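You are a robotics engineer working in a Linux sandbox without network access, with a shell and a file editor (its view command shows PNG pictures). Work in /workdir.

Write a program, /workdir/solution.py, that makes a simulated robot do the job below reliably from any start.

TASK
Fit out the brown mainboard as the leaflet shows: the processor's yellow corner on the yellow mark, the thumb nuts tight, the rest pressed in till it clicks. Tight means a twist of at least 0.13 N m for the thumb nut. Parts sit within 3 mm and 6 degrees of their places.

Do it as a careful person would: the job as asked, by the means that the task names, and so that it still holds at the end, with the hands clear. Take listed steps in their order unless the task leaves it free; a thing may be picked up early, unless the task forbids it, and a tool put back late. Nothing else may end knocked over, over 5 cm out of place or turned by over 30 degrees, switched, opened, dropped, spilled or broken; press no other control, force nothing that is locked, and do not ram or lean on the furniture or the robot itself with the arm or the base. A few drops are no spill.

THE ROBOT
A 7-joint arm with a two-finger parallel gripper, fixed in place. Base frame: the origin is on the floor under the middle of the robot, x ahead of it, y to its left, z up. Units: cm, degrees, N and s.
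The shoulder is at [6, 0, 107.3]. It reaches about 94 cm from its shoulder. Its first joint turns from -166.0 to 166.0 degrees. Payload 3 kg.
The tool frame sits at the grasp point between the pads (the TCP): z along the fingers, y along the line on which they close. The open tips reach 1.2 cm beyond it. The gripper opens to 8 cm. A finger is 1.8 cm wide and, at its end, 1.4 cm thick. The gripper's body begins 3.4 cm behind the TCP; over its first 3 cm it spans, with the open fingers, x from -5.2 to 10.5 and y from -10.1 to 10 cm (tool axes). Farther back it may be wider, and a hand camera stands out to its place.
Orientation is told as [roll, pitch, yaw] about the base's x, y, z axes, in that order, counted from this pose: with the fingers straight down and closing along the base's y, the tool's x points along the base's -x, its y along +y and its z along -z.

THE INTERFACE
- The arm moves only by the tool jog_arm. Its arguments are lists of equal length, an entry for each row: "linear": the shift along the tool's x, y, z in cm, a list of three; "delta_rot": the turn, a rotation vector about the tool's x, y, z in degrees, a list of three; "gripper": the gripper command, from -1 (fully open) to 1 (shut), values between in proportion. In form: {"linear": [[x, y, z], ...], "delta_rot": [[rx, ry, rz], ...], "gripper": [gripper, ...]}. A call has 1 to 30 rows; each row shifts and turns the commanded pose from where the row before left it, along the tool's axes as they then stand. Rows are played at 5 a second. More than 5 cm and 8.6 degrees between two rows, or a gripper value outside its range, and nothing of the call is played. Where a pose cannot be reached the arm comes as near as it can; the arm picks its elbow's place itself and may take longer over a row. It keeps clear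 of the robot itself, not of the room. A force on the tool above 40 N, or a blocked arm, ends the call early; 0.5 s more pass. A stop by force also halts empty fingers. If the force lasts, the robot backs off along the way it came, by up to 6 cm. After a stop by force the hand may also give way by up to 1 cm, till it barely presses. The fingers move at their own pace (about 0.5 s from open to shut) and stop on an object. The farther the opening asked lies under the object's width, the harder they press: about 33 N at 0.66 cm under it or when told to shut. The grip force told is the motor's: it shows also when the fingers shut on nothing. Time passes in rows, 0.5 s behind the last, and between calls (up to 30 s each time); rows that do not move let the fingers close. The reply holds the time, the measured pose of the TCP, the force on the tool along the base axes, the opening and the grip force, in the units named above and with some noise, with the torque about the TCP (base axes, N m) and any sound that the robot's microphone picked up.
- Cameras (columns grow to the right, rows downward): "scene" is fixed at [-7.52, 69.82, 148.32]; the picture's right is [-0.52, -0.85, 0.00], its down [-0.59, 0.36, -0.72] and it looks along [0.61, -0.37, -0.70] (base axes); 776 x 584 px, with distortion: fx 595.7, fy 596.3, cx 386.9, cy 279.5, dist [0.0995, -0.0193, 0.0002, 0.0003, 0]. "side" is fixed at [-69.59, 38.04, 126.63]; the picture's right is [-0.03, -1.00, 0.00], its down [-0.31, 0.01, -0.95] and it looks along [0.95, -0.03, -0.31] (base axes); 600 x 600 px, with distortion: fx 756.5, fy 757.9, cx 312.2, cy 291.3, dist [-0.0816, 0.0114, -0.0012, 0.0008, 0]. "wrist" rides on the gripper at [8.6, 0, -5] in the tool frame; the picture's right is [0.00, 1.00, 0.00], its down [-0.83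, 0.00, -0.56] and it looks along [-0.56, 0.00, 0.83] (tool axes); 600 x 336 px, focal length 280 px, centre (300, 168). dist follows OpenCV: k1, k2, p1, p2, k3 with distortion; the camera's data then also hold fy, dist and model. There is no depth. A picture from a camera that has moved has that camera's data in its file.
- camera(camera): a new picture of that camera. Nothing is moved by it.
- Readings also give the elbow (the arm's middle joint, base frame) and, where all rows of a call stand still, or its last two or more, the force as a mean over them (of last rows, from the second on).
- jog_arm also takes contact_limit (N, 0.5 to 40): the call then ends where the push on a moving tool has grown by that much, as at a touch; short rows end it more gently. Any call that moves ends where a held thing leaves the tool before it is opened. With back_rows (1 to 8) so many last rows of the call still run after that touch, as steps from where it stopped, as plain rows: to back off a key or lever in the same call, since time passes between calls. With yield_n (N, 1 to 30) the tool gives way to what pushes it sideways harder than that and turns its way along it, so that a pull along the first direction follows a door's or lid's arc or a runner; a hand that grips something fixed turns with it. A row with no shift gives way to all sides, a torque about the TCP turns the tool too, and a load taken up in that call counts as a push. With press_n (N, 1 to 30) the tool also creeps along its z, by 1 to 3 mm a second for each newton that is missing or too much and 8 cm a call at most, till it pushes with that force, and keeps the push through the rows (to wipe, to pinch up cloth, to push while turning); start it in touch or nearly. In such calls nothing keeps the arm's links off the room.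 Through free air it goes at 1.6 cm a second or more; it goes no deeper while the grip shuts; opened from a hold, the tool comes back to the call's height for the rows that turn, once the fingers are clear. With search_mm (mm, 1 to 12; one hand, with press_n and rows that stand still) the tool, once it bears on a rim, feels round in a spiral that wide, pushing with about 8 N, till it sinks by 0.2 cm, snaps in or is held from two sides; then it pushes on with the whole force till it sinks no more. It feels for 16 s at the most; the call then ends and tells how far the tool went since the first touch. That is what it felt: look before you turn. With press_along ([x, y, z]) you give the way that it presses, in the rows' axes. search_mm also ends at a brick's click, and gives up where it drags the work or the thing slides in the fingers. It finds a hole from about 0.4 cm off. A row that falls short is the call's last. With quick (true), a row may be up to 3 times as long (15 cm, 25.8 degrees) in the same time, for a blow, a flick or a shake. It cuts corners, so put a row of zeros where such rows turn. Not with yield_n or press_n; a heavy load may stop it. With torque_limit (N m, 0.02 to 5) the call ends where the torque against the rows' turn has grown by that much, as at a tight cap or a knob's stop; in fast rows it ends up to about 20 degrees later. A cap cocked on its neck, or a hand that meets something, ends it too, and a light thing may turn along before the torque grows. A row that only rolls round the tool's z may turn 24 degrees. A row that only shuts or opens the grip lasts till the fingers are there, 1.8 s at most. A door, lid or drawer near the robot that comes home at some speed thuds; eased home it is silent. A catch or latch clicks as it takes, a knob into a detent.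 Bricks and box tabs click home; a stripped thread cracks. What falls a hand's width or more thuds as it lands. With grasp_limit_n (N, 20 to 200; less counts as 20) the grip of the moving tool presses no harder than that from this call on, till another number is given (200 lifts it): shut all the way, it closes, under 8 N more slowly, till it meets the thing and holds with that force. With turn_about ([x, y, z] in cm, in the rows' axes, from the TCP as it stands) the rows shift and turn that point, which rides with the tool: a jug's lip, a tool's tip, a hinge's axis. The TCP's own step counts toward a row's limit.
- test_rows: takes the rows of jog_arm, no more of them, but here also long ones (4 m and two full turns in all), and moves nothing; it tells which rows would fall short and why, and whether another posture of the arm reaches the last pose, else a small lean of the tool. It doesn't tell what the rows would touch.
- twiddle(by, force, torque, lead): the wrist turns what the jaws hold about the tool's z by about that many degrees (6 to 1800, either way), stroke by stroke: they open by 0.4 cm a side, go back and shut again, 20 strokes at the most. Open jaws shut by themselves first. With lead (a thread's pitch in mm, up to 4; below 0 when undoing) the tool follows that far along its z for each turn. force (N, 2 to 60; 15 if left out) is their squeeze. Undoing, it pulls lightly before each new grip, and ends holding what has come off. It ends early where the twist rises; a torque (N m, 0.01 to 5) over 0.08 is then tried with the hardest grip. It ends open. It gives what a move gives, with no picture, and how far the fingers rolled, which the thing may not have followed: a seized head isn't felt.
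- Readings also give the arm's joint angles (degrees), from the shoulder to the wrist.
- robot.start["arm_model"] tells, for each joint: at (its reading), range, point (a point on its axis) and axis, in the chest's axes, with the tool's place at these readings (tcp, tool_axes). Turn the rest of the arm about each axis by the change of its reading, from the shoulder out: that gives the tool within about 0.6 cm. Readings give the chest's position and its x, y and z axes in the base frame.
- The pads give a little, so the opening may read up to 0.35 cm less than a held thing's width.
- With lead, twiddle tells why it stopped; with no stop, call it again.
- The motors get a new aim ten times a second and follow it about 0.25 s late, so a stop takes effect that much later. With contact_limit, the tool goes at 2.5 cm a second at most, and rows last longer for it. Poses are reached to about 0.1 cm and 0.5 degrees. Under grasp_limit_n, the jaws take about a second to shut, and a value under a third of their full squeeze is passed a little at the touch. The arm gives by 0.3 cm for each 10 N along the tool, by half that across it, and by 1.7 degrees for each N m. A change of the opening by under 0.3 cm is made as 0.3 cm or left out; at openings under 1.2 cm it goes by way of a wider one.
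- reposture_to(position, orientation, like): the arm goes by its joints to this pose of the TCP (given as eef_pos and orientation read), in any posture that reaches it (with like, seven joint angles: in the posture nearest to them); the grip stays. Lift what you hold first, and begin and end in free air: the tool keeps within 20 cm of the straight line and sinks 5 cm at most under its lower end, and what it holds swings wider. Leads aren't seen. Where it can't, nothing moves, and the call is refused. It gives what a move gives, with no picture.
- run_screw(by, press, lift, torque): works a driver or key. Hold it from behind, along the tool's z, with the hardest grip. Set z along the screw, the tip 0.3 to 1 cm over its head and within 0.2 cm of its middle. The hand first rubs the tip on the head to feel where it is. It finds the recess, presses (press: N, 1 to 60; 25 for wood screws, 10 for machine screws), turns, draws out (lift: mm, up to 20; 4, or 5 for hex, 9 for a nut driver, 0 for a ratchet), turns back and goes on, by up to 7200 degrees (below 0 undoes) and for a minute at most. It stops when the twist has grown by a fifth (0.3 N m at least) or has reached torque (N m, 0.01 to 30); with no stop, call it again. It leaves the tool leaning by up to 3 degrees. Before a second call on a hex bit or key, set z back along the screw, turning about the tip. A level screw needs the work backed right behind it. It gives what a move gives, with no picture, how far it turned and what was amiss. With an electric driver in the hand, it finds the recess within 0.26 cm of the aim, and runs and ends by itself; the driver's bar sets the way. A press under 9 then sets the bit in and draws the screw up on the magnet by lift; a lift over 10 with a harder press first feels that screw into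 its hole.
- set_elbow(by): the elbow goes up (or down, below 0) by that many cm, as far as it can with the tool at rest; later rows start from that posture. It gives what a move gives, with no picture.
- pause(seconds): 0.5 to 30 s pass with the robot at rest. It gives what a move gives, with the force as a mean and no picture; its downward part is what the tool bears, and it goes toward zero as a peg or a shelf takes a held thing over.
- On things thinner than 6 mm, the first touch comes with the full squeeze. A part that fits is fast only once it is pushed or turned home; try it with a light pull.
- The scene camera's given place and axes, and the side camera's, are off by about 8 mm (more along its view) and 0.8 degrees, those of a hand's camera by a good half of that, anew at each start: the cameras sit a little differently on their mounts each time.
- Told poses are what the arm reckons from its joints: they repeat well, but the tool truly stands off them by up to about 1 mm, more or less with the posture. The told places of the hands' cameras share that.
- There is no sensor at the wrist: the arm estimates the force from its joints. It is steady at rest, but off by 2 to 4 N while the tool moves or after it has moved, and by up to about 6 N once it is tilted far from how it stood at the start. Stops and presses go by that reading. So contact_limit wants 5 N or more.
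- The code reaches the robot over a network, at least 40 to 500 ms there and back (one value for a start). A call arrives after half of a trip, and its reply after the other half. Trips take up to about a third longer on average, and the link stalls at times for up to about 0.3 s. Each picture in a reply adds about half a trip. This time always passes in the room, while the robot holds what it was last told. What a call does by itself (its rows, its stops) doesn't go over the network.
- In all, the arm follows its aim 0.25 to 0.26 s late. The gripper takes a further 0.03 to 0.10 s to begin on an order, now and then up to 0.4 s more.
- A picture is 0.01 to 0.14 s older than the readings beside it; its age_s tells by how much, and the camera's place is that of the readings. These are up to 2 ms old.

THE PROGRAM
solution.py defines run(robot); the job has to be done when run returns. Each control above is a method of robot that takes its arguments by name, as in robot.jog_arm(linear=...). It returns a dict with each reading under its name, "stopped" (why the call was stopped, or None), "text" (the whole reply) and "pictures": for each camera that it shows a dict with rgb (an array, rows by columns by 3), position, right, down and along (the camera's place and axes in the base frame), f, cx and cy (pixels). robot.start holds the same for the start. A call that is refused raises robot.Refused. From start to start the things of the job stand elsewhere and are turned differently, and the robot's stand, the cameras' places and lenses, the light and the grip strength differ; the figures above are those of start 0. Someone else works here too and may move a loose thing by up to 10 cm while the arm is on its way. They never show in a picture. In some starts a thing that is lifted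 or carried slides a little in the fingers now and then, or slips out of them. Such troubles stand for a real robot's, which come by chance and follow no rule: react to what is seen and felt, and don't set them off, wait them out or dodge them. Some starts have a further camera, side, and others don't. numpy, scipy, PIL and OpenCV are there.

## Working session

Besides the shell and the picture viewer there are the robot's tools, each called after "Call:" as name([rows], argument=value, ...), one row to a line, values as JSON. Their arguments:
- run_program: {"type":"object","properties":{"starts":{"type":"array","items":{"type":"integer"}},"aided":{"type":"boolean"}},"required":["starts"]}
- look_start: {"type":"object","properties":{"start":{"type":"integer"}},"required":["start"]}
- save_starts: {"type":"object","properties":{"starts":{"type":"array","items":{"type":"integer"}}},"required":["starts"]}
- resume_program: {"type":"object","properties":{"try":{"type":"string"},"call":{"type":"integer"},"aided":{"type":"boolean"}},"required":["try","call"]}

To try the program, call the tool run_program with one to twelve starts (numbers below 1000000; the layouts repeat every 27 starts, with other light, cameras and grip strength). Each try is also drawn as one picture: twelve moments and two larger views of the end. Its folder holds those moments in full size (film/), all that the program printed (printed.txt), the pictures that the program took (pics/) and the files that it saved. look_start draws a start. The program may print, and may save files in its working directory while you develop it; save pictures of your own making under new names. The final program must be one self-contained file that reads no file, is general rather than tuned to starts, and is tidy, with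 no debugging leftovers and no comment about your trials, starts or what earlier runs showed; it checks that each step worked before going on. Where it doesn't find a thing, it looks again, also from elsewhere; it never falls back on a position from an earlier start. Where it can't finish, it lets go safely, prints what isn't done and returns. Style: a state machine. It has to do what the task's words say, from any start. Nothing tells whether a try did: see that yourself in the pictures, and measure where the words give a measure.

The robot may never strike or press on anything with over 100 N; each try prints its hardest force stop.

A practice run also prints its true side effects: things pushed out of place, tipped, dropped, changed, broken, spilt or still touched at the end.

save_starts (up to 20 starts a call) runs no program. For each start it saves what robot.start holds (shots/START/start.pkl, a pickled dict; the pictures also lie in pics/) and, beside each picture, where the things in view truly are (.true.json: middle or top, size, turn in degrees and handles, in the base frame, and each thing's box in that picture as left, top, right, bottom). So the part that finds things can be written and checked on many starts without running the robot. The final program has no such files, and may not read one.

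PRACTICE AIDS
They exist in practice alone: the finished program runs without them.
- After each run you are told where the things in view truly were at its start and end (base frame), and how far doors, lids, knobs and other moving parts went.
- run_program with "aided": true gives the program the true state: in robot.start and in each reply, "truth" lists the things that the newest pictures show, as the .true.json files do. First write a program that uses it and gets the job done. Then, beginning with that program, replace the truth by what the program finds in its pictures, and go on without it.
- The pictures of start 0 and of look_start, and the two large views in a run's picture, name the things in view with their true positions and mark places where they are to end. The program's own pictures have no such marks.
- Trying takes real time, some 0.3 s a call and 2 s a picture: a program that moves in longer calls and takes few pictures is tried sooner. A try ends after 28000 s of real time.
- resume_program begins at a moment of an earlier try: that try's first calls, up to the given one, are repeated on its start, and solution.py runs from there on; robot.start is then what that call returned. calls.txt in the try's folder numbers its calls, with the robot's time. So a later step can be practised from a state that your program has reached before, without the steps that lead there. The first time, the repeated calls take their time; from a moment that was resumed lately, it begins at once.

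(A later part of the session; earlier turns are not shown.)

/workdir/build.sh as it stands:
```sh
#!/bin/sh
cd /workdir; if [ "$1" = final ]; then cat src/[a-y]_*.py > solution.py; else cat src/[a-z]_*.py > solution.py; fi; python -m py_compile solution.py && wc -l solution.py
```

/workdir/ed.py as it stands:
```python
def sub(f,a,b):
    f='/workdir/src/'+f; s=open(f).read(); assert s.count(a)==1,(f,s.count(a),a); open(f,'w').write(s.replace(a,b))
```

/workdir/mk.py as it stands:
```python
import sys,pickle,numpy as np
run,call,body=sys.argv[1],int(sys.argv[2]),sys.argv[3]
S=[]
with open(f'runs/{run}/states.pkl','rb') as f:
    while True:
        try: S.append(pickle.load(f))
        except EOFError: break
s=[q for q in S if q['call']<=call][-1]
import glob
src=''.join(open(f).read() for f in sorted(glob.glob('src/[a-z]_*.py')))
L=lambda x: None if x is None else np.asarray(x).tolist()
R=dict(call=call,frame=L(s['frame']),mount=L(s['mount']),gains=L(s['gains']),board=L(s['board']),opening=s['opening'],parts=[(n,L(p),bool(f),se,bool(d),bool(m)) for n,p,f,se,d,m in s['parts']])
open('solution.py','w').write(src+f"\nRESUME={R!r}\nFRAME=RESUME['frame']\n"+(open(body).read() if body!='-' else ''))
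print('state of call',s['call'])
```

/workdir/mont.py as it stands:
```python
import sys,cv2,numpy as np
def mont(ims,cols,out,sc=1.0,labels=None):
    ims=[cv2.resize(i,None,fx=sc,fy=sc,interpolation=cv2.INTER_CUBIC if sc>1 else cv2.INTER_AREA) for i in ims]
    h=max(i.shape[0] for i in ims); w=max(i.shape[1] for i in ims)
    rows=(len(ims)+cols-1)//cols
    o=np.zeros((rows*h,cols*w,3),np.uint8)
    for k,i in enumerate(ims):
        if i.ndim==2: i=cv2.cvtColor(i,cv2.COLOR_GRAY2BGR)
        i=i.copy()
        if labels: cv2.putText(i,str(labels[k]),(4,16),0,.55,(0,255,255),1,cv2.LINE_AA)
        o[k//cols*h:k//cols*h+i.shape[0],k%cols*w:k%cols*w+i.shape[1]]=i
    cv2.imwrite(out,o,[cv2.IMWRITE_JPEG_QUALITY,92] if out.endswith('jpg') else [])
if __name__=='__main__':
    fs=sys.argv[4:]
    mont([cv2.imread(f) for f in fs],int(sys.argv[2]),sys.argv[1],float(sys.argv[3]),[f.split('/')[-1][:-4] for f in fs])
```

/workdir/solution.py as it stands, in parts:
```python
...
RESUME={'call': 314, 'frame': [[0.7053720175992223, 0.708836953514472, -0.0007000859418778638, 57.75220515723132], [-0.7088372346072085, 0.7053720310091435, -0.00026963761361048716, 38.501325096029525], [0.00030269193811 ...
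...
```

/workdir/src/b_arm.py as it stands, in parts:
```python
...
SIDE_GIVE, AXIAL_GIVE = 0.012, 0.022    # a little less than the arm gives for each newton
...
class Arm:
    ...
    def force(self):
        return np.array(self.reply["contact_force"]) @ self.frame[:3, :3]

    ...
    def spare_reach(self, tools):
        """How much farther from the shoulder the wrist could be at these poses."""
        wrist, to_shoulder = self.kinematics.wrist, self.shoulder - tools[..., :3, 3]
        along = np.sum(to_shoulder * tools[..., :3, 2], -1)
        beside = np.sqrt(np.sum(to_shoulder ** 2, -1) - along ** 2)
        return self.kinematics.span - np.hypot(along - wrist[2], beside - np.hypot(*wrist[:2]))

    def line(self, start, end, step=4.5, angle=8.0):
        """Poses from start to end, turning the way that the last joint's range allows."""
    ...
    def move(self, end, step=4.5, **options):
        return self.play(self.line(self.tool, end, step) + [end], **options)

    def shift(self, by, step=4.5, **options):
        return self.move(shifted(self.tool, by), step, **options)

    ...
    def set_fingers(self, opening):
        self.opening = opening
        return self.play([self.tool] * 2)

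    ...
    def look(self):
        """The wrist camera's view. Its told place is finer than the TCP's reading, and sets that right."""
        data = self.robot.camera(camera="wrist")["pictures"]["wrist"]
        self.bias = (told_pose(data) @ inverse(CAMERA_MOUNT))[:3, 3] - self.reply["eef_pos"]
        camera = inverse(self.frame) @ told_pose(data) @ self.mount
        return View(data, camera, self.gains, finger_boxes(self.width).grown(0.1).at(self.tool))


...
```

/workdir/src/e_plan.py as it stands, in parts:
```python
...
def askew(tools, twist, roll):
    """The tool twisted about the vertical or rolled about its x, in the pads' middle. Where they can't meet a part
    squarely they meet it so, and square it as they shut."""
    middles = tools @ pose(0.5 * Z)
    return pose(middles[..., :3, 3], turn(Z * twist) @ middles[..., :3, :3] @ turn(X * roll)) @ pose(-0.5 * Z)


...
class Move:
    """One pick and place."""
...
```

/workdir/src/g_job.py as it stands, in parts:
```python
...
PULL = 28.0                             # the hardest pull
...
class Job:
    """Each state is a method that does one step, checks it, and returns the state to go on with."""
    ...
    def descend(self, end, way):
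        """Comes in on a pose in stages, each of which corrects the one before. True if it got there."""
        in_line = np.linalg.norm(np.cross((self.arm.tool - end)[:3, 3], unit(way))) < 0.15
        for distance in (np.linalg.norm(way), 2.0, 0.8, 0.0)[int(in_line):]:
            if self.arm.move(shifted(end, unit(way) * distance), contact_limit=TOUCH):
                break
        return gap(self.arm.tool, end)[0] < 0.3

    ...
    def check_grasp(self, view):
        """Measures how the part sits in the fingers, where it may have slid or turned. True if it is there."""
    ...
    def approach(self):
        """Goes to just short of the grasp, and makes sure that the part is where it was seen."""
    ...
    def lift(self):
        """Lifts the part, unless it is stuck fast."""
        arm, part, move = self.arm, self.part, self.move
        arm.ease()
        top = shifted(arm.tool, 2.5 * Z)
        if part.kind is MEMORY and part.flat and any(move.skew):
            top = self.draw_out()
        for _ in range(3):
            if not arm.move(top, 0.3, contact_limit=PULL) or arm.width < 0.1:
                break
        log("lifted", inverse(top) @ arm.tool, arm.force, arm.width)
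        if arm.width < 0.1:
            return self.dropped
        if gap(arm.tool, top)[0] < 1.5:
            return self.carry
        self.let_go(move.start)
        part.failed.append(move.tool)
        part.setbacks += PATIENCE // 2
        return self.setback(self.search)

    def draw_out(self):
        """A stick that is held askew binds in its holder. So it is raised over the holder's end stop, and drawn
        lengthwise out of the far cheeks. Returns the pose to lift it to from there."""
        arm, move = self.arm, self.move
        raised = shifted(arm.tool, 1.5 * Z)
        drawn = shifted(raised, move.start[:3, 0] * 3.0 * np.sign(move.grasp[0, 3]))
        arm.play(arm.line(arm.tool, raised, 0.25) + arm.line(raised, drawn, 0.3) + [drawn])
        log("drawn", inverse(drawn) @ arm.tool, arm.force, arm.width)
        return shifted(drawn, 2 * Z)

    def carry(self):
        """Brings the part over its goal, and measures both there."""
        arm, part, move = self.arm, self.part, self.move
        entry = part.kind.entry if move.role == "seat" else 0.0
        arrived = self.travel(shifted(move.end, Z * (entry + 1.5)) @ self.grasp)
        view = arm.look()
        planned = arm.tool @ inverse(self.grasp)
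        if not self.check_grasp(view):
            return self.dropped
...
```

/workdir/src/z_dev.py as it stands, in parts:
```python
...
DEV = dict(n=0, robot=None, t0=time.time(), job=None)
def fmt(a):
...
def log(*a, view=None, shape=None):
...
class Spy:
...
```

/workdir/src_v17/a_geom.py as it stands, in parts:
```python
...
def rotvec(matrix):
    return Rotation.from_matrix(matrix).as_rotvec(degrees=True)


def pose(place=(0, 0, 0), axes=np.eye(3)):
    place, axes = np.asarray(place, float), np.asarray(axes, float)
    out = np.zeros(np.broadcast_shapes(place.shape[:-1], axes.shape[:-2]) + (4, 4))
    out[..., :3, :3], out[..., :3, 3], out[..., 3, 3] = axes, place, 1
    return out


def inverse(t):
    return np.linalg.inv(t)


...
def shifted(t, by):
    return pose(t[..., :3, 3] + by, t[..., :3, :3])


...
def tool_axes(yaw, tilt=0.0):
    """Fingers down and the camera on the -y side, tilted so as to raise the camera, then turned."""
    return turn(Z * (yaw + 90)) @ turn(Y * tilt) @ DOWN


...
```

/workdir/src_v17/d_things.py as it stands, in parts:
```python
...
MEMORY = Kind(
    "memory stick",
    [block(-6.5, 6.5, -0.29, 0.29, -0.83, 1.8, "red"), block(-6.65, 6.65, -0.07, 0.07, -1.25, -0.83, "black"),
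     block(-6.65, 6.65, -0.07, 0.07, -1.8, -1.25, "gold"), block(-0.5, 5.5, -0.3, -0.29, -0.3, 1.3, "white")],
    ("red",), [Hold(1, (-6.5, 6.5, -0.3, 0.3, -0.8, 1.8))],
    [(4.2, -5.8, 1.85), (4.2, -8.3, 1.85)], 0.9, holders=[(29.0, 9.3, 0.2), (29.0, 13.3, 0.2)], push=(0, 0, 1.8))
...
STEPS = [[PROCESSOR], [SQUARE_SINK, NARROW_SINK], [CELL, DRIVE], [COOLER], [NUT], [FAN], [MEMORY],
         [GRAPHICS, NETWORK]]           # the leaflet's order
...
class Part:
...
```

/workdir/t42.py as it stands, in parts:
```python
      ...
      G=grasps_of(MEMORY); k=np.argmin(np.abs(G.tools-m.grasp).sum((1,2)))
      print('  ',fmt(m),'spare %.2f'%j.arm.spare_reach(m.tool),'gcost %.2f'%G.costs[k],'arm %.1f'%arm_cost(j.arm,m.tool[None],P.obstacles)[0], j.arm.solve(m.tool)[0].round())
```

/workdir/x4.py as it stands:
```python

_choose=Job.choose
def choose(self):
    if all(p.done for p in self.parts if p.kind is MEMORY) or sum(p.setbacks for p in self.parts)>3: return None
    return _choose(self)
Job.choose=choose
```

```bash
cd /workdir && cat > x3.py <<'E'

def run(robot):
    DEV['robot']=Spy(robot); DEV['job']=j=Job(DEV['robot']); arm=j.arm
    R=RESUME; K={k.name:k for st in STEPS for k in st}; A=lambda x:None if x is None else np.array(x)
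    arm.frame,arm.mount,arm.gains,j.board=A(R['frame']),A(R['mount']),A(R['gains']),A(R['board'])
    j.parts=[Part(K[n],A(p),flat=f,seat=s,done=d,moved_aside=m) for n,p,f,s,d,m in R['parts']]
    p=j.part=max([p for p in j.parts if p.kind is MEMORY],key=lambda p:p.pose[1,3])
    for x,z,lean,tw,draw in VARIANTS:
        g=pose([x,0,z],tool_axes(90,lean))
        j.grasp=None; j.move=m=Move(1,g,0.6,p.pose,j.board@pose(MEMORY.seats[1]),'seat',(tw,0))
        nxt=j.approach()
        if nxt!=j.take: print('approach failed',x,z,lean,tw); continue
        for t in (tw-2,tw-4,tw-6,tw-8):
            aim=askew(m.start@g,t,0); ps=np.array([arm.tool]+arm.line(arm.tool,aim)); st=inverse(ps[:-1])@ps[1:]
            r=robot.test_rows(linear=st[:,:3,3].tolist(),delta_rot=rotvec(st[:,:3,:3]).tolist(),gripper=[0]*len(st))
            print(t,'spare %.2f'%arm.spare_reach(aim),r['text'][:200].replace('\n','|'))
        ok=j.descend(m.tool,j.way); arm.set_fingers(0.0)
        print((x,z,lean,tw),ok,'width',arm.width,'off',fmt(inverse(m.tool)@arm.tool),arm.force.round())
        t0=arm.tool; out=[]; left=tw
        j.grasp=inverse(m.start)@askew(arm.tool,-tw,0)
        for k in range(30):
            d=(arm.tool-t0)[:3,3]
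            if d[2]>3: break
            by=Y*0.015*arm.force[1]+(Z*0.2 if d[2]<1.2 else -X*0.4 if d[0]>-draw else Z*0.7)
            un=min(left,max(arm.spare_reach(shifted(arm.tool,by))+0.1,0)/0.2,2); left-=un
            arm.move(shifted(askew(arm.tool,-un,0),by))
            out.append(f"{(arm.tool-t0)[:3,3].round(1)} tw{left:.0f} sp{arm.spare_reach(arm.tool):.1f} {arm.width:.2f}/{arm.force.round()}")
            if arm.width<0.1: break
        print('   ','\n    '.join(out))
        v=arm.look(); g0=j.grasp
        if j.check_grasp(v): print('    part moved in hand',fmt(g0@inverse(j.grasp)))
        if arm.width>0.1: return
        arm.set_fingers(2.5); arm.shift(j.way)
VARIANTS=[(-3.93,1.65,45,19,3.0)]
E
python mk.py 017_start47 368 x3.py
```

```text
state of call 368
```

Call:
resume_program(try="017_start47", call=368)

```text
start 47: the program ran to its end; ended at 972 s after 29 calls; force stops 0; side effects: mb ram1 is still touched; picture: runs/031_start47/film.png
truly, at the start (base frame, cm): processor middle [67.2, 15.6, 74.4], turned -45.0 degrees; finned cooler middle [76.4, 19.8, 75.0], turned -45.0 degrees; thumb nut middle [79.9, 6.6, 75.3], turned -135.0 degrees; thumb nut middle [70.3, 5.8, 75.3], turned -10.0 degrees; thumb nut middle [75.4, 4.9, 75.3], turned -124.0 degrees; thumb nut middle [75.7, -1.3, 75.3], turned -32.0 degrees; orange fan middle [85.0, 14.1, 74.1], turned -32.0 degrees; memory stick middle [88.2, 21.1, 75.2], turned -45.0 degrees; memory stick middle [91.1, 23.9, 75.2], turned -45.0 degrees; graphics card middle [47.4, 49.9, 76.8], turned -45.0 degrees; network card middle [32.8, 43.7, 74.1], turned 168.0 degrees; blue drive middle [35.9, 63.1, 74.0], turned -179.0 degrees; square heat sink middle [41.7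, 51.9, 74.1], turned -168.0 degrees; narrow heat sink middle [25.8, 53.0, 74.4], turned -81.0 degrees; coin cell middle [37.8, 44.2, 74.4], turned -45.0 degrees; brown mainboard middle [61.2, 35.0, 75.7], turned -45.0 degrees
truly, at the end (base frame, cm): processor middle [66.3, 32.9, 75.5], turned -45.0 degrees; finned cooler middle [66.4, 33.0, 77.3], turned -46.0 degrees; thumb nut middle [71.9, 32.9, 78.1], turned 157.0 degrees; thumb nut middle [66.4, 38.4, 78.1], turned -9.0 degrees; thumb nut middle [66.3, 27.4, 78.1], turned -114.0 degrees; thumb nut middle [60.8, 33.0, 78.1], turned -54.0 degrees; orange fan middle [66.4, 33.0, 79.0], turned -45.0 degrees; memory stick middle [88.3, 21.1, 75.2], turned -45.0 degrees; memory stick middle [89.1, 26.5, 78.1], turned -41.0 degrees; graphics card middle [47.5, 50.0, 76.8], turned -45.0 degrees; network card middle [32.9, 43.8, 74.1], turned 167.0 degrees; blue drive middle [61.7, 38.7, 75.6], turned -45.0 degrees; square heat sink middle [50.0, 36.1, 75.7], turned 135.0 degrees; narrow heat sink middle [70.6, 28.7, 76.0], turned 135.0 degrees; coin cell middle [52.6, 32.6, 76.0], turned -45.0 degrees; computer mouse middle [96.4, 38.6, 74.1], turned -49.0 degrees
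17 spare 0.31 every row is in reach
15 spare 0.03 every row is in reach
13 spare -0.27 every row is in reach
11 spare -0.58 would fall short: row 2 (row 2: the arm is stretched; short by 0.5 cm and 1.0 degrees; no clear posture reaches the last pose from here)
(-3.93, 1.65, 45, 19) True width 1.22 off [-0.07 -0.03 -0.06]r[-1.  -0.2  1.4] [1. 9. 1.]
    [-0.  0.  0.] tw17 sp0.1 1.12/[-0.  6. -1.]
    [-0.   0.   0.1] tw16 sp0.0 1.08/[ 0.  9. -4.]
    [-0.   0.1  0.2] tw16 sp0.0 1.04/[ -1.   1. -10.]
    [0.  0.2 0.7] tw15 sp-0.1 1.01/[ 1. -2. -9.]
    [0.  0.1 0.8] tw15 sp-0.1 0.97/[  2.   2. -11.]
    [0.  0.1 0.9] tw15 sp-0.1 0.97/[  3.   1. -11.]
    [0.1 0.1 1.4] tw15 sp-0.1 0.94/[ 1. -5. -6.]
    [0.  0.  1.5] tw13 sp-0.0 0.86/[ 8. -1. -5.]
    [-0.4  0.1  1.8] tw12 sp-0.1 0.83/[ 7. -2. -1.]
    [-0.8  0.1  1.8] tw11 sp0.0 0.79/[ 8. -1. -0.]
    [-1.6  0.4  1.8] tw10 sp-0.0 0.54/[ 2. -7.  3.]
    [-2.1  0.2  1.4] tw8 sp-0.1 0.54/[1. 0. 1.]
    [-2.4  0.2  1.4] tw8 sp-0.0 0.54/[2. 1. 0.]
    [-2.8  0.2  1.5] tw7 sp-0.1 0.54/[ 2. -2.  1.]
    [-3.   0.2  1.5] tw6 sp-0.1 0.54/[4. 0. 3.]
    [-3.2  0.2  2.1] tw5 sp-0.1 0.54/[ 2.  0. -1.]
    [-3.3  0.2  2.8] tw5 sp-0.1 0.54/[ 1.  1. -1.]
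    [-3.2  0.2  3.5] tw4 sp-0.1 0.54/[ 1.  0. -1.]
    part moved in hand [-0.4  -0.15 -0.36]r[-1.4  3.4 -1.8]
```

```bash
cd /workdir && export OMP_NUM_THREADS=1 && python - <<'E'
from ed import sub
s=open('src/g_job.py').read()
a=s.index('    def draw_out(self):'); b=s.index('    def carry(self):')
s=s[:a]+'''    def draw_out(self):
        """Raises a stick over its holder's end stop, and draws it lengthwise out of the far cheeks. Held askew it
        binds there, so the hand gives way sideways, and squares up as far as its reach allows."""
        arm, move = self.arm, self.move
        start, twist = arm.tool, move.skew[0]
        along, across = move.start[:3, :2].T * np.sign(move.grasp[0, 3])
        for _ in range(24):
            gone = (arm.tool - start)[:3, 3]
            if gone @ along > 2.5 or arm.width < 0.1 or abs(arm.force[2]) > PULL:
                break
            step = 0.2 * Z if gone[2] < 1.2 else 0.4 * along
            aim = shifted(arm.tool, step + 1.2 * SIDE_GIVE * across * (arm.force @ across))
            undone = np.sign(twist) * np.clip(5 * arm.spare_reach(aim) + 0.8, 0, min(abs(twist), 2))
            arm.move(askew(aim, -undone, 0))
            twist -= undone
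            log("drawn", gone, twist, arm.force, arm.width)

'''+s[b:]
open('src/g_job.py','w').write(s)
sub('g_job.py',"""        top = shifted(arm.tool, 2.5 * Z)
        if part.kind is MEMORY and part.flat and any(move.skew):
            top = self.draw_out()
""","""        if part.kind is MEMORY and part.flat and move.skew[0]:
            self.draw_out()
        top = shifted(arm.tool, 2.5 * Z)
""")
E
./build.sh; python mk.py 017_start52 314 x4.py
```

```text
2189 solution.py
state of call 314
```

Call:
resume_program(try="017_start52", call=314)

```text
start 52: the program ran to its end; ended at 1081 s after 130 calls; force stops 0; side effects: none; picture: runs/032_start52/film.png
truly, at the start (base frame, cm): processor middle [63.6, 19.1, 74.4], turned -45.0 degrees; finned cooler middle [72.8, 23.3, 75.0], turned -45.0 degrees; thumb nut middle [65.3, 13.6, 75.3], turned 150.0 degrees; thumb nut middle [76.7, 35.6, 75.3], turned 68.0 degrees; thumb nut middle [73.3, 6.8, 75.3], turned 89.0 degrees; thumb nut middle [87.7, 12.3, 75.3], turned 114.0 degrees; orange fan middle [82.4, 16.3, 74.1], turned -119.0 degrees; memory stick middle [84.7, 24.6, 75.2], turned -45.0 degrees; memory stick middle [87.5, 27.4, 75.2], turned -45.0 degrees; graphics card middle [43.9, 53.5, 76.8], turned -45.0 degrees; network card middle [29.8, 67.2, 74.1], turned -104.0 degrees; blue drive middle [44.4, 65.3, 74.0], turned 59.0 degrees; square heat sink middle [37.2, 58.8, 74.1], turned -108.0 degrees; narrow heat sink middle [25.3, 55.0, 74.4], turned 97.0 degrees; coin cell middle [34.3, 47.7, 74.4], turned -45.0 degrees; brown mainboard middle [57.6, 38.5, 75.7], turned -45.0 degrees
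truly, at the end (base frame, cm): processor middle [62.7, 36.4, 75.5], turned -45.0 degrees; finned cooler middle [62.8, 36.3, 77.3], turned -45.0 degrees; thumb nut middle [62.7, 30.9, 78.1], turned 152.0 degrees; thumb nut middle [57.2, 36.4, 78.1], turned 5.0 degrees; thumb nut middle [62.8, 41.9, 78.1], turned 93.0 degrees; thumb nut middle [68.3, 36.4, 78.1], turned 109.0 degrees; orange fan middle [62.8, 36.3, 79.0], turned -136.0 degrees; memory stick middle [56.5, 31.3, 76.8], turned -45.0 degrees; memory stick middle [54.6, 29.5, 76.8], turned -45.0 degrees; graphics card middle [43.9, 53.5, 76.8], turned -45.0 degrees; network card middle [29.9, 67.4, 74.1], turned -104.0 degrees; blue drive middle [58.1, 42.2, 75.6], turned -45.0 degrees; square heat sink middle [46.4, 39.6, 75.7], turned -45.0 degrees; narrow heat sink middle [67.0, 32.1, 76.0], turned -46.0 degrees; coin cell middle [49.0, 36.1, 76.0], turned -47.0 degrees; brown mainboard middle [57.7, 38.4, 75.7], turned -45.0 degrees
real 530 setbacks [('memory stick', 1), ('memory stick', 1)]
```

```bash
cd /workdir && grep -vE "sight|hover|==" runs/032_start52/log.txt | cut -c1-200; python mk.py 017_start47 368 x4.py
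```

```text
314 t0  plan memory stick cost 8.9 skew (14, 0) w 0.6 at [-3.45  0.    1.53] lean 37 yaw 104 -> seat [ 4.2 -8.3  1.8] lean 38 yaw 90
320 t862  shut 1.00 0.60 [ 1.19  6.58 -2.5 ] [-0.04  0.03 -0.04]r[-0.5  0.   1. ]
322 t865  drawn [0. 0. 0.] 12.00 [ 0.13  3.67 -3.7 ] 0.92
323 t867  drawn [-0.01 -0.01  0.01] 10.00 [ 1.04  7.28 -6.81] 0.85
324 t868  drawn [-0.03 -0.01  0.04] 9.00 [-0.51  4.73 -8.5 ] 0.79
325 t869  drawn [-0.04  0.02  0.17] 9.00 [-0.01  3.67 -9.3 ] 0.79
326 t871  drawn [-0.05  0.02  0.21] 9.00 [ 0.15 -3.68 -8.  ] 0.78
327 t872  drawn [0.03 0.07 0.76] 8.18 [-0.41 -7.64 -5.19] 0.70
328 t873  drawn [0.09 0.02 1.12] 7.36 [ 2.33 -0.78 -5.5 ] 0.68
329 t875  drawn [ 0.11 -0.05  1.37] 6.61 [ 3.96 -0.98 -3.4 ] 0.66
330 t876  drawn [-0.1  -0.04  1.49] 5.74 [ 4.95 -1.26 -2.3 ] 0.65
331 t877  drawn [-0.5  -0.04  1.5 ] 4.55 [ 3.76 -4.87 -2.  ] 0.60
332 t879  drawn [-1.04 -0.04  1.54] 3.58 [-0.36  1.06 -1.3 ] 0.55
333 t880  drawn [-1.6   0.12  1.38] 2.95 [-0.    1.13 -2.5 ] 0.55
334 t881  drawn [-2.    0.12  1.31] 2.45 [-0.64  0.63 -0.  ] 0.55
335 t883  drawn [-2.38  0.2   1.34] 2.08 [ 2.26  1.99 -0.1 ] 0.55
336 t886  lifted [-0.02 -0.02  0.05]r[-0.1 -0.1  0.1] [-0.36  1.2  -2.5 ] 0.55
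338 t890 #2 in hand [sup 0.88 n 150 at [ 3.99 -8.36  3.26]] d [-0.15 -0.03 -1.06]r[-1.1  3.3 -1.4] 1 0.51 0.55
340 t892 #3 in hand [sup 0.79 n 213 at [ 4.2  -8.3   4.23]] d [-0.   -0.01  0.07]r[ 0. -0. -0.] 0 0.79 0.55
340 t892 #4 board [sup 0.88 n 414 at [ 0.06  0.02 -0.02]] d [ 0.06  0.02 -0.02]r[ 0.  -0.  -0.2] 0.88 0.88
345 t902  lowered [ 0.03 -0.   -0.09]r[-0.2 -0.5  0.2] [ 1.2   1.49 -0.5 ] False
357 t917  pushed [-0.1   0.02 -1.06]r[ 0.2 -0.6  0.1] [ 0.93 -2.31 26.5 ] True
362 t925  plan memory stick cost 3.4 skew (0, 0) w 0.6 at [-3.93  0.    1.64] lean 15 yaw 90 -> seat [ 4.2 -5.8  1.8] lean 15 yaw 90
368 t938  shut 0.53 0.60 [-1.27  0.56 -1.5 ] [0.06 0.02 0.01]r[ 0.2 -0.1 -0. ]
369 t941  lifted [-0.03 -0.03 -0.05]r[0. 0. 0.] [ 0.28  0.56 -2.4 ] 0.53
371 t945 #6 in hand [sup 0.98 n 162 at [ 4.19 -5.72  4.3 ]] d [0.03 0.01 0.07]r[-0. -0. -0.] 0 0.98 0.53
371 t945 #7 board [sup 0.80 n 365 at [ 0.05  0.   -0.03]] d [ 0.05  0.   -0.03]r[ 0.  -0.  -0.2] 0.80 0.82
376 t953  lowered [-0.05 -0.    0.36]r[ 0.2 -0.3 -0.1] [ 0.07 -0.64  0.9 ] False
387 t967  pushed [-0.16 -0.02 -0.26]r[ 0.3 -0.  -0.1] [ 0.44 -4.5  29.2 ] False
393 t975 #8 board [sup 0.61 n 336 at [ 0.07 -0.02 -0.03]] d [ 0.07 -0.02 -0.03]r[ 0.  -0.  -0.2] 0.61 0.66
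393 t975 #9 sits [sup 0.27 n 181 at [ 4.12 -5.94  1.85]] d [-0.12 -0.1   0.03]r[-0.6  0.8  3.1]
403 t999  plan memory stick cost 6.2 skew (0, 0) w 0.6 at [5.74 0.   2.66] lean 9 yaw 89 -> seat [ 4.2 -5.8  1.8] lean 0 yaw 90
409 t1028  shut 0.48 0.60 [ 0.49  1.2  -0.9 ] [ 0.04  0.05 -0.07]r[-0.1 -0.  -0.1]
410 t1031  lifted [-0.02 -0.05  0.05]r[ 0.1 -0.  -0.1] [ 0.56  1.13 -1.7 ] 0.48
412 t1032 #13 in hand [sup 0.85 n 62 at [ 4.12 -5.83  4.29]] d [ 0.   -0.    0.01]r[-0.1  0.   0. ] 0 0.85 0.48
412 t1032 #14 board [sup 0.81 n 530 at [ 0.05 -0.04 -0.05]] d [ 0.05 -0.04 -0.05]r[ 0.  -0.  -0.2] 0.81 0.78
417 t1041  lowered [ 0.23 -0.04 -0.  ]r[-0.  -0.  -0.2] [2.69 0.71 0.4 ] False
429 t1057  pushed [ 0.3   0.07 -0.46]r[ 0.6 -0.1 -0.2] [-0.55 -2.67 29.2 ] False
435 t1064 #15 board [sup 0.73 n 501 at [ 0.08 -0.06 -0.03]] d [ 0.08 -0.06 -0.03]r[-0.  -0.  -0.2] 0.73 0.78
435 t1064 #16 sits [sup 0.78 n 243 at [ 4.26 -5.97  1.81]] d [-0.   -0.1  -0.01]r[1.6 2.  0.1]
441 t1077  pressed [-0.05  0.14  0.17]r[-0.2 -0.4 -0. ] [-2.47 -1.06 10.7 ] True
state of call 368
```

Call:
resume_program(try="017_start47", call=368)

```text
start 47: the program ran to its end; ended at 1031 s after 61 calls; force stops 0; side effects: none; picture: runs/033_start47/film.png
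truly, at the start (base frame, cm): processor middle [67.2, 15.6, 74.4], turned -45.0 degrees; finned cooler middle [76.4, 19.8, 75.0], turned -45.0 degrees; thumb nut middle [79.9, 6.6, 75.3], turned -135.0 degrees; thumb nut middle [70.3, 5.8, 75.3], turned -10.0 degrees; thumb nut middle [75.4, 4.9, 75.3], turned -124.0 degrees; thumb nut middle [75.7, -1.3, 75.3], turned -32.0 degrees; orange fan middle [85.0, 14.1, 74.1], turned -32.0 degrees; memory stick middle [88.2, 21.1, 75.2], turned -45.0 degrees; memory stick middle [91.1, 23.9, 75.2], turned -45.0 degrees; graphics card middle [47.4, 49.9, 76.8], turned -45.0 degrees; network card middle [32.8, 43.7, 74.1], turned 168.0 degrees; blue drive middle [35.9, 63.1, 74.0], turned -179.0 degrees; square heat sink middle [41.7, 51.9, 74.1], turned -168.0 degrees; narrow heat sink middle [25.8, 53.0, 74.4], turned -81.0 degrees; coin cell middle [37.8, 44.2, 74.4], turned -45.0 degrees; brown mainboard middle [61.2, 35.0, 75.7], turned -45.0 degrees
truly, at the end (base frame, cm): processor middle [66.3, 32.9, 75.5], turned -45.0 degrees; finned cooler middle [66.4, 33.0, 77.3], turned -46.0 degrees; thumb nut middle [71.9, 32.9, 78.1], turned 157.0 degrees; thumb nut middle [66.4, 38.4, 78.1], turned -9.0 degrees; thumb nut middle [66.3, 27.4, 78.1], turned -114.0 degrees; thumb nut middle [60.8, 32.9, 78.1], turned -54.0 degrees; orange fan middle [66.4, 33.0, 79.0], turned -45.0 degrees; memory stick middle [88.3, 21.1, 75.2], turned -45.0 degrees; memory stick middle [60.1, 27.8, 76.8], turned -45.0 degrees; graphics card middle [47.5, 50.0, 76.8], turned -45.0 degrees; network card middle [32.9, 43.8, 74.1], turned 167.0 degrees; blue drive middle [61.7, 38.7, 75.6], turned -45.0 degrees; square heat sink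 middle [50.0, 36.1, 75.7], turned 135.0 degrees; narrow heat sink middle [70.6, 28.7, 76.0], turned 135.0 degrees; coin cell middle [52.6, 32.5, 76.0], turned -45.0 degrees; computer mouse middle [96.4, 38.6, 74.1], turned -49.0 degrees
real 215 setbacks [('memory stick', 1), ('memory stick', 3)]
```

```bash
cd /workdir && grep -vE "sight|hover|==|drawn" runs/033_start47/log.txt | cut -c1-200
```

```text
368 t0  plan memory stick cost 13.2 skew (19, 0) w 0.6 at [-3.93  0.    1.65] lean 45 yaw 109 -> seat [ 4.2 -5.8  1.8] lean 45 yaw 90
374 t947  shut 1.22 0.60 [0.28 7.35 1.  ] [-0.06 -0.04  0.  ]r[-1.3 -0.3  1. ]
391 t970  lifted [-0.2  -0.05  0.09]r[ 0.3 -0.3  0.1] [ 0.49  0.78 -0.5 ] 0.54
393 t974 #2 in hand [sup 0.99 n 93 at [ 3.87 -5.9   3.94]] d [-0.2  -0.16 -0.37]r[-1.4  4.9 -1.9] 1 0.68 0.54
395 t976 #3 in hand [sup 0.93 n 93 at [ 4.21 -5.78  4.23]] d [ 0. -0.  0.]r[0.  0.  0.1] 0 0.93 0.54
395 t976 #4 board [sup 0.87 n 372 at [ 0.09  0.03 -0.02]] d [ 0.09  0.03 -0.02]r[ 0.   0.  -0.2] 0.87 0.87
399 t982  lowered [-0.13  0.07  0.96]r[-0.1  0.5 -0.1] [ 1.2  -0.35 -0.5 ] False
411 t997  pushed [-0.24 -0.04 -0.06]r[0.2 0.2 0.1] [-0.91 -3.46 28.6 ] False
417 t1004 #5 board [sup 0.88 n 532 at [ 0.1   0.   -0.01]] d [ 0.1   0.   -0.01]r[ 0.1  0.  -0.2] 0.88 0.88
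417 t1004 #6 sits [sup 0.92 n 306 at [ 4.2  -5.94  1.91]] d [-0.08 -0.13  0.07]r[-0.9 -2.4  0.3]
422 t1015  pressed [-0.06 -0.13  0.24]r[ 0.1 -0.1 -0. ] [ 0.21 -0.35  8.2 ] True
425 t1019  plan memory stick NONE
429 t1030  plan memory stick NONE
429 t1030  plan memory stick NONE
```

```bash
cd /workdir && rm -f view/m.jpg; python mont.py view/m.jpg 3 1 runs/032_start52/o009.jpg runs/032_start52/o016.jpg runs/033_start47/o006.jpg runs/032_start52/o002.jpg runs/032_start52/o003.jpg runs/032_start52/o013.jpg
```

```text
(no output)
```

View /workdir/view/m.jpg

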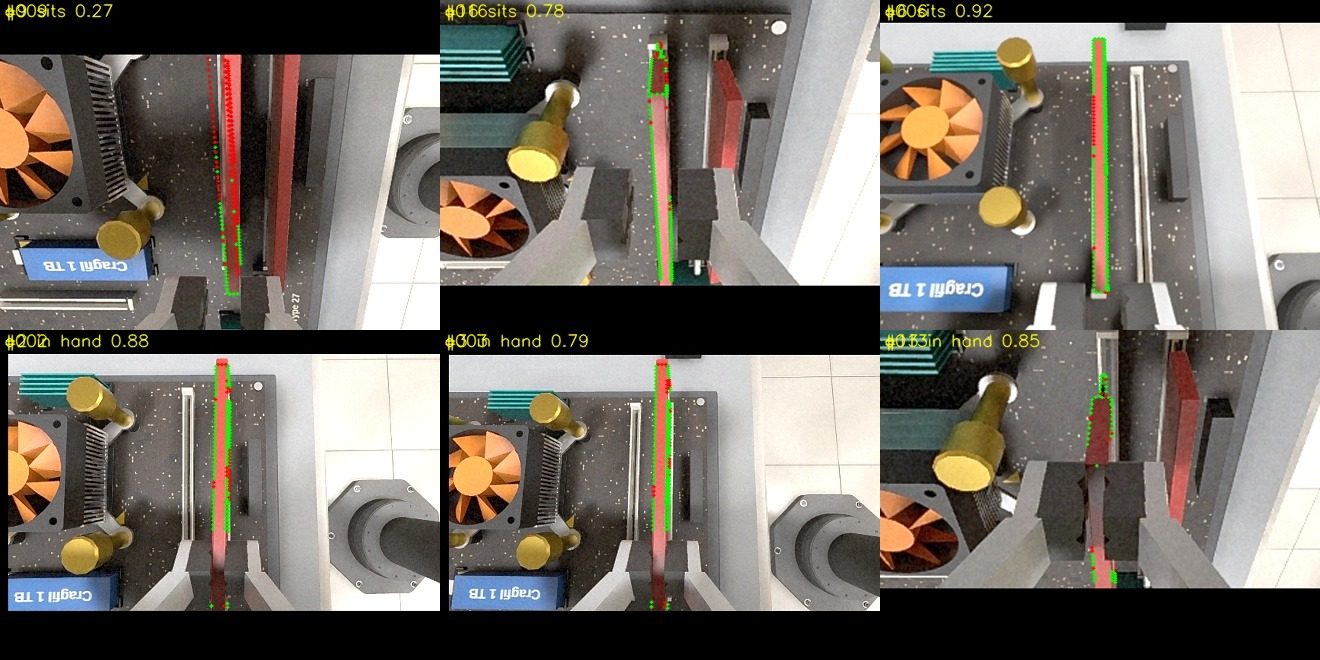

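```bash
cd /workdir && cat src/c_vision.py
```

```text
# ---------------------------------------------------------------------------------------------
# Shapes and pictures
# ---------------------------------------------------------------------------------------------

# How the materials look once the grey mat is made neutral: red, green, blue.
COLOURS = {
    "black": (26, 26, 26), "brown": (50, 45, 42), "slate": (50, 51, 52), "metal": (115, 115, 115),
    "white": (150, 147, 140), "gold": (110, 86, 28), "orange": (120, 58, 22), "red": (100, 32, 29),
    "green": (36, 68, 42), "teal": (26, 62, 59), "blue": (44, 72, 110), "navy": (26, 30, 42),
}
NAMES = list(COLOURS)
UNKNOWN = -1


def shade(rgb):
    """Log brightness, and the log colour that is left without it."""
    logs = np.log(np.maximum(rgb, 0) + np.float32(8))
    light = logs.mean(-1)
    return light, logs - light[..., None]


LIGHTS, HUES = shade(np.array(list(COLOURS.values()), np.float32))
VIVID = np.linalg.norm(HUES, axis=1) > 0.33


def likeness(hue, colour):
    """From 0 to 1: how well log colours suit the materials with these numbers, whatever the light."""
    size = np.linalg.norm(HUES[colour], axis=-1)
    total = np.sum(hue * hue, -1)
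    along = np.sum(hue * HUES[colour], -1) / np.maximum(size, 1e-3)
    across = np.maximum(total - along ** 2, 0) / (0.04 + 0.22 * np.maximum(along, 0)) ** 2
    vivid = np.clip((along + 0.02) / (0.05 + 0.2 * size ** 2) - 1, 0, 1) * np.exp(-across / 2)
    return np.where(VIVID[colour], vivid, np.exp(-total / 0.1))


@dataclass
class Solid:
    """A convex body between two polygons. A "plain" one shows all its edges, a "finned" one (fins up,
    along y) only its outline, and a "vague" one none."""
    lower: np.ndarray
    upper: np.ndarray
    colour: str
    finish: str = "plain"

    def at(self, t):
        return Solid(apply(t, self.lower), apply(t, self.upper), self.colour, self.finish)


def prism(outline, z0, z1, *look):
    return Solid(*(np.c_[outline, np.full(len(outline), z)] for z in (z0, z1)), *look)


def block(x0, x1, y0, y1, z0, z1, *look):
    return prism([(x0, y0), (x1, y0), (x1, y1), (x0, y1)], z0, z1, *look)


def rod(x, y, radius, z0, z1, *look):
    angles = np.linspace(0, 2 * np.pi, 8 + 4 * int(radius / 0.25), endpoint=False)
    return prism(np.c_[x + radius * np.cos(angles), y + radius * np.sin(angles)], z0, z1, *look)


class Shape:
    """Coloured solids, with points along their edges."""

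    def __init__(self, solids, spacing=0.2):
        self.solids, self.faces, self.firsts = solids, [], []
        normals, colours, finned, edges = [], [], [], []
        for solid in solids:
            low, up, first, n = solid.lower, solid.upper, len(self.faces), len(solid.lower)
            faces = [np.array([low[k - 1], low[k], up[k], up[k - 1]]) for k in range(n)] + [low, up]
            for face in faces:
                normal = unit(np.cross(face[1] - face[0], face[2] - face[1]))
                normals.append(normal * np.sign(normal @ (face.mean(0) - (low + up).mean(0) / 2)))
            for k in range(n if solid.finish != "vague" else 0):
                edges += [(low[k - 1], low[k], first + k, first + n), (up[k - 1], up[k], first + k, first + n + 1),
                          (low[k], up[k], first + k, first + (k + 1) % n)]
            self.firsts.append(first)
            self.faces += faces
            colours += [NAMES.index(solid.colour)] * len(faces)
            finned += [solid.finish == "finned"] * len(faces)
        self.normals, self.colours, self.finned = np.array(normals), np.array(colours), np.array(finned)
        self.offsets = np.array([n @ face[0] for n, face in zip(self.normals, self.faces)])
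        self.corners = np.concatenate(self.faces)
        a, b, *sides = (np.array(column) for column in zip(*edges))
        counts = np.maximum(1, np.round(np.linalg.norm(b - a, axis=1) / spacing)).astype(int)
        edge = np.repeat(np.arange(len(a)), counts)
        share = np.concatenate([(np.arange(n) + 0.5) / n for n in counts])[:, None]
        points = a[edge] + share * (b - a)[edge]
        bare = ~self.contains(points, -0.01)
        self.points, self.tangents = points[bare], unit(b - a)[edge][bare]
        self.sides = np.array(sides).T[edge][bare]
        self.sharp = (np.prod(self.normals[self.sides], 1).sum(1) < 0.6) & ~self.finned[self.sides[:, 0]]

    def contains(self, points, margin=0.0):
        return (np.maximum.reduceat(points @ self.normals.T - self.offsets, self.firsts, 1) < margin).any(1)

    def patches(self):
        """Points spread evenly over the bare surface, the faces that they lie on, and the area of each."""
        triangles = [(k, face[0], face[i - 1], face[i]) for k, face in enumerate(self.faces) for i in range(2, len(face))]
        face, a, b, c = (np.array(column) for column in zip(*triangles))
        areas = np.cumsum(np.linalg.norm(np.cross(b - a, c - a), axis=1) / 2)
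        count = 3000
        k = np.searchsorted(areas, RANDOM.random(count) * areas[-1])
        s, t = np.sort(RANDOM.random((2, count, 1)), 0)
        points = a[k] * s + b[k] * (t - s) + c[k] * (1 - t)
        bare = ~self.contains(points + 0.005 * self.normals[face[k]])
        return points[bare], face[k][bare], areas[-1] / count

    def cast(self, origins, rays):
        """For each ray, how many of its lengths away it first meets the shape, and which face."""
        slope = (rays @ self.normals.T + 1e-9).astype(np.float32)
        t = (self.offsets - origins @ self.normals.T).astype(np.float32) / slope
        entering = np.where(slope < 0, t, -np.inf)
        near = np.maximum.reduceat(entering, self.firsts, 1)
        far = np.minimum.reduceat(np.where(slope > 0, t, np.inf), self.firsts, 1)
        first = np.where((near < far) & (near > 0), near, np.inf).min(1)
        return first, np.argmax(entering == first[:, None], 1)


class View:
    """A picture, white-balanced, with its camera's pose."""

    def __init__(self, data, camera, gains=(1, 1, 1), fingers=None):
        self.image = data["rgb"].astype(np.float32) * np.array(gains, np.float32)
        self.pose, self.fingers = camera, fingers
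        self.focus = np.array([data["f"], data.get("fy", data["f"])])
        self.centre = np.array([data["cx"], data["cy"]]) - 0.5
        self.distortion = data.get("dist")
        self.size = np.array(self.image.shape[1::-1])

    @property
    def eye(self):
        return self.pose[:3, 3]

    def project(self, points):
        local = (points - self.eye) @ self.pose[:3, :3]
        flat = local[..., :2] / np.maximum(local[..., 2:], 1e-3)
        if self.distortion is not None:
            square = np.minimum(np.sum(flat * flat, -1, keepdims=True), 1)
            flat = flat * (1 + self.distortion[0] * square + self.distortion[1] * square ** 2)
        return flat * self.focus + self.centre

    def rays(self, pixels):
        flat = (pixels - self.centre) / self.focus
        return np.concatenate([flat, np.ones_like(flat[..., :1])], -1) @ self.pose[:3, :3].T

    def on_level(self, pixels, height):
        rays = self.rays(pixels)
        return self.eye + rays * (height - self.eye[2]) / np.minimum(rays[..., 2:], -1e-3)

    def inside(self, pixels, border=3):
        return np.all((pixels >= border) & (pixels <= self.size - 1 - border), -1)

    def sample(self, pixels, image=None):
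        """The picture's values at a two-dimensional array of pixels."""
        return cv2.remap(self.image if image is None else image, pixels.astype(np.float32), None,
                         cv2.INTER_LINEAR, borderMode=cv2.BORDER_REPLICATE)

    def covered(self, boxes):
        """Which pixels these boxes cover."""
        mask = np.zeros(self.image.shape[:2], np.uint8)
        for corners in boxes.corners().reshape(-1, 8, 3):
            if ((corners - self.eye) @ self.pose[:3, 2]).max() > 0:
                outline = cv2.convexHull(np.clip(self.project(corners), -1e6, 1e6).round().astype(np.int32))
                cv2.fillConvexPoly(mask, outline, 1)
        return mask > 0

    def background(self, level):
        """For each pixel, the brightness of the bare ground around it."""
        small = np.clip(level[::4, ::4], 0, 255).astype(np.uint8)
        mat = ground_height(self.on_level(4 * np.dstack(np.indices(small.shape)[::-1]), MAT)) == MAT
        ground = cv2.medianBlur(small, 41)
        if mat.any():
            ground[mat] = cv2.medianBlur(np.where(mat, small, np.median(small[mat]).astype(np.uint8)), 41)[mat]
        return cv2.resize(ground, tuple(self.size))

    def evidence(self):
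        """For each pixel and material, from -1 to 1: how it speaks for that material and against the ground."""
        light, hue = shade(cv2.GaussianBlur(self.image, None, 0.7))
        level = np.exp(light) - 8
        above = light - np.log(self.background(level) + 8.0)
        grain = np.sqrt(cv2.GaussianBlur((light - cv2.GaussianBlur(light, None, 1.5)) ** 2, None, 2.0))
        tinted = np.clip((np.linalg.norm(hue, axis=2) - 0.22) / 0.2, 0, 1)
        dark = np.clip((52 - level) / 20, -1, 1)
        shiny = np.interp(above, [-0.9, -0.6, -0.25, -0.06, 0.02, 0.19], [-0.15, 0.3, 0.3, -0.15, -0.15, 0.7])
        bright = shiny + np.clip(grain / 0.06 - 0.5, 0, 0.7)
        maps = []
        for k, name in enumerate(NAMES):
            if VIVID[k]:
                unclear = np.clip((16 - level) / 8, 0, 1) + np.clip((level - 150) / 40, 0, 0.8)
                maps.append(np.maximum(2 * likeness(hue, k) - 1, unclear - 1))
            elif name == "navy":
                blue = np.clip((hue[..., 2] - hue[..., 0] - 0.03) / 0.12, -0.3, 1)
                maps.append(np.clip((75 - level) / 40, -1.5, 0.5) + 0.8 * blue - 2 * tinted * (blue < 0.5))
            else:
                maps.append((np.minimum(bright, 1) if name in ("metal", "white") else 0.5 * dark) - 1.3 * tinted)
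        return np.clip(np.dstack(maps), -1, 1).astype(np.float16)

    def clear(self, points):
        """Which points are in the picture and not behind a finger."""
        seen = self.inside(self.project(points))
        if self.fingers is not None:
            seen &= self.fingers.cast(self.eye, points - self.eye) > 1
        return seen


def level_grid(middle, half, step):
    """Points of a level square, as rows along y and columns along x."""
    line = np.arange(-half, half + step / 2, step)
    return np.dstack([*np.meshgrid(line, line), np.zeros((len(line),) * 2)]) + middle


def trace_edges(shape, place, view, reach, blockers=None):
    """The shape's edge points that a view shows, their normals in the picture, and the three likeliest
    edges across each within `reach` pixels: their offsets and their scores."""
    eye = apply(inverse(place), view.eye)
    facing = (shape.normals @ eye > shape.offsets)[shape.sides]
    points = apply(place, shape.points)
    k = np.flatnonzero((facing[:, 0] != facing[:, 1]) | (facing[:, 0] & shape.sharp))
    k = k[view.clear(points[k])]
    if blockers is not None:
        k = k[blockers.cast(view.eye, points[k] - view.eye) > 0.995]
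    k = k[shape.cast(eye, shape.points[k] - eye)[0] > 0.998]
    pixels = view.project(points[k])
    tangents = unit(view.project(points[k] + 0.05 * shape.tangents[k] @ place[:3, :3].T) - pixels)
    normals = tangents[:, ::-1] * [1, -1]
    beside = []
    for offset in (-2.0, -0.5, 0.5, 2.0):
        depth, face = shape.cast(eye, view.rays(pixels + offset * normals) @ place[:3, :3])
        beside.append((np.where(np.isfinite(depth), shape.colours[face], UNKNOWN), shape.normals[face]))
    (far_left, _), (left, left_normal), (right, right_normal), (far_right, _) = beside
    plain = (left == right) & ((left == UNKNOWN) | (np.sum(left_normal * right_normal, 1) > 0.8))
    keep = ~plain & (left == far_left) & (right == far_right)
    k, pixels, tangents, normals, left, right = (a[keep] for a in (k, pixels, tangents, normals, left, right))
    if not len(k):
        return k, pixels, normals, np.zeros((0, 3)), np.zeros((0, 3))

    steps = np.arange(-reach - 2, reach + 2.1, 0.5)
    line = pixels[:, None] + steps[:, None] * normals[:, None]
    profile = sum(view.sample(line + along * tangents[:, None]) for along in (-1.2, 0, 1.2)) / 3
    slope = np.linalg.norm(profile[:, 4:-2] - profile[:, 2:-4], axis=2)
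    before, here, after = slope[:, :-2], slope[:, 1:-1], slope[:, 2:]
    offsets = steps[4:-4] + 0.25 * (after - before) / np.maximum(2 * here - before - after, 1e-3)
    light, hue = shade(profile)
    rise = light[:, 7:-1] - light[:, 1:-7]
    contrast = np.sqrt(rise ** 2 + np.sum((hue[:, 7:-1] - hue[:, 1:-7]) ** 2, 2))
    scores = ((here >= before) & (here > after)) * contrast ** 2 / (contrast ** 2 + 0.15 ** 2)
    scores = scores * here / (here + 0.25 * here.max(1, keepdims=True) + 1e-3)
    for own, other, near, far in ((left, right, hue[:, :-8], hue[:, 8:]), (right, left, hue[:, 8:], hue[:, :-8])):
        known = (own != UNKNOWN)[:, None]
        scores *= np.where(known, 0.25 + 0.75 * likeness(near, own[:, None]), 1)
        scores *= np.where(known & (VIVID[own] & (own != other))[:, None], 1 - 0.8 * likeness(far, own[:, None]), 1)
    expected = np.where((left != UNKNOWN) & (right != UNKNOWN), LIGHTS[right] - LIGHTS[left], 0)[:, None]
    scores *= np.where((np.abs(expected) > 0.7) & (expected * rise < 0), 0.1, 1)
    scores *= np.where(left == right, 0.5, 1)[:, None]
    best = np.argsort(-scores, 1)[:, :3]
    return k, pixels, normals, np.take_along_axis(offsets, best, 1), np.take_along_axis(scores, best, 1)


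@dataclass
class Fit:
    pose: np.ndarray
    support: float                      # the share of the expected edge points that the pictures bear out
    count: int                          # how many were expected
    mount: np.ndarray                   # how the camera had to be moved on the hand


def fit_edges(shape, place, views, slack, axes=np.eye(3), reaches=(8, 4, 2), blockers=None):
    """Moves a shape till its edges lie on those in the pictures. `slack` tells how far it may be off
    along and about the given axes; six more numbers let the views' camera move on its mount too."""
    free = len(slack)
    total, mount, support, count = np.zeros(12), np.eye(4), 0.0, 0
    stiffness = np.diag(1 / np.maximum(slack, 1e-4) ** 2)
    for reach in reaches:
        rates, offsets, scores = [], [], []
        for view in views:
            k, pixels, normals, found, score = trace_edges(shape, place, view, reach, blockers)
            points, moves = apply(place, shape.points[k]), []
            for rows, pivot in ((axes.T, place[:3, 3]), (-view.pose[:3, :3].T, view.eye))[:free // 6]:
                moves += [np.broadcast_to(a, points.shape) for a in rows]
                moves += [np.radians(np.cross(a, points - pivot)) for a in rows]
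            rates.append(np.sum((view.project(points + 0.01 * np.array(moves)) - pixels) * normals, 2).T / 0.01)
            offsets.append(found)
            scores.append(score)
        rates, offsets, scores = (np.concatenate(a) for a in (rates, offsets, scores))
        change, count = np.zeros(12), len(rates)
        for spread in np.geomspace(0.6 * reach, max(0.2 * reach, 0.5), 12):
            weights = scores * np.exp(-0.5 * ((offsets - (rates @ change[:free])[:, None]) / spread) ** 2)
            support = float(np.minimum(weights.sum(1) / 0.25, 1).sum()) / max(count, 1)
            weights /= (weights.sum(1, keepdims=True) + 0.15) * (1 + spread) ** 2
            change[:free] = np.linalg.solve(rates.T @ (rates * weights.sum(1, keepdims=True)) + stiffness,
                                            rates.T @ np.sum(weights * offsets, 1) - stiffness @ total[:free])
        total += change
        place = pose(place[:3, 3] + axes @ change[:3], turn(axes @ change[3:6]) @ place[:3, :3])
        nudge = pose(change[6:9], turn(change[9:]))
        mount = mount @ nudge
        for view in views:
            view.pose = view.pose @ nudge
    return Fit(place, support, count, mount)
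```

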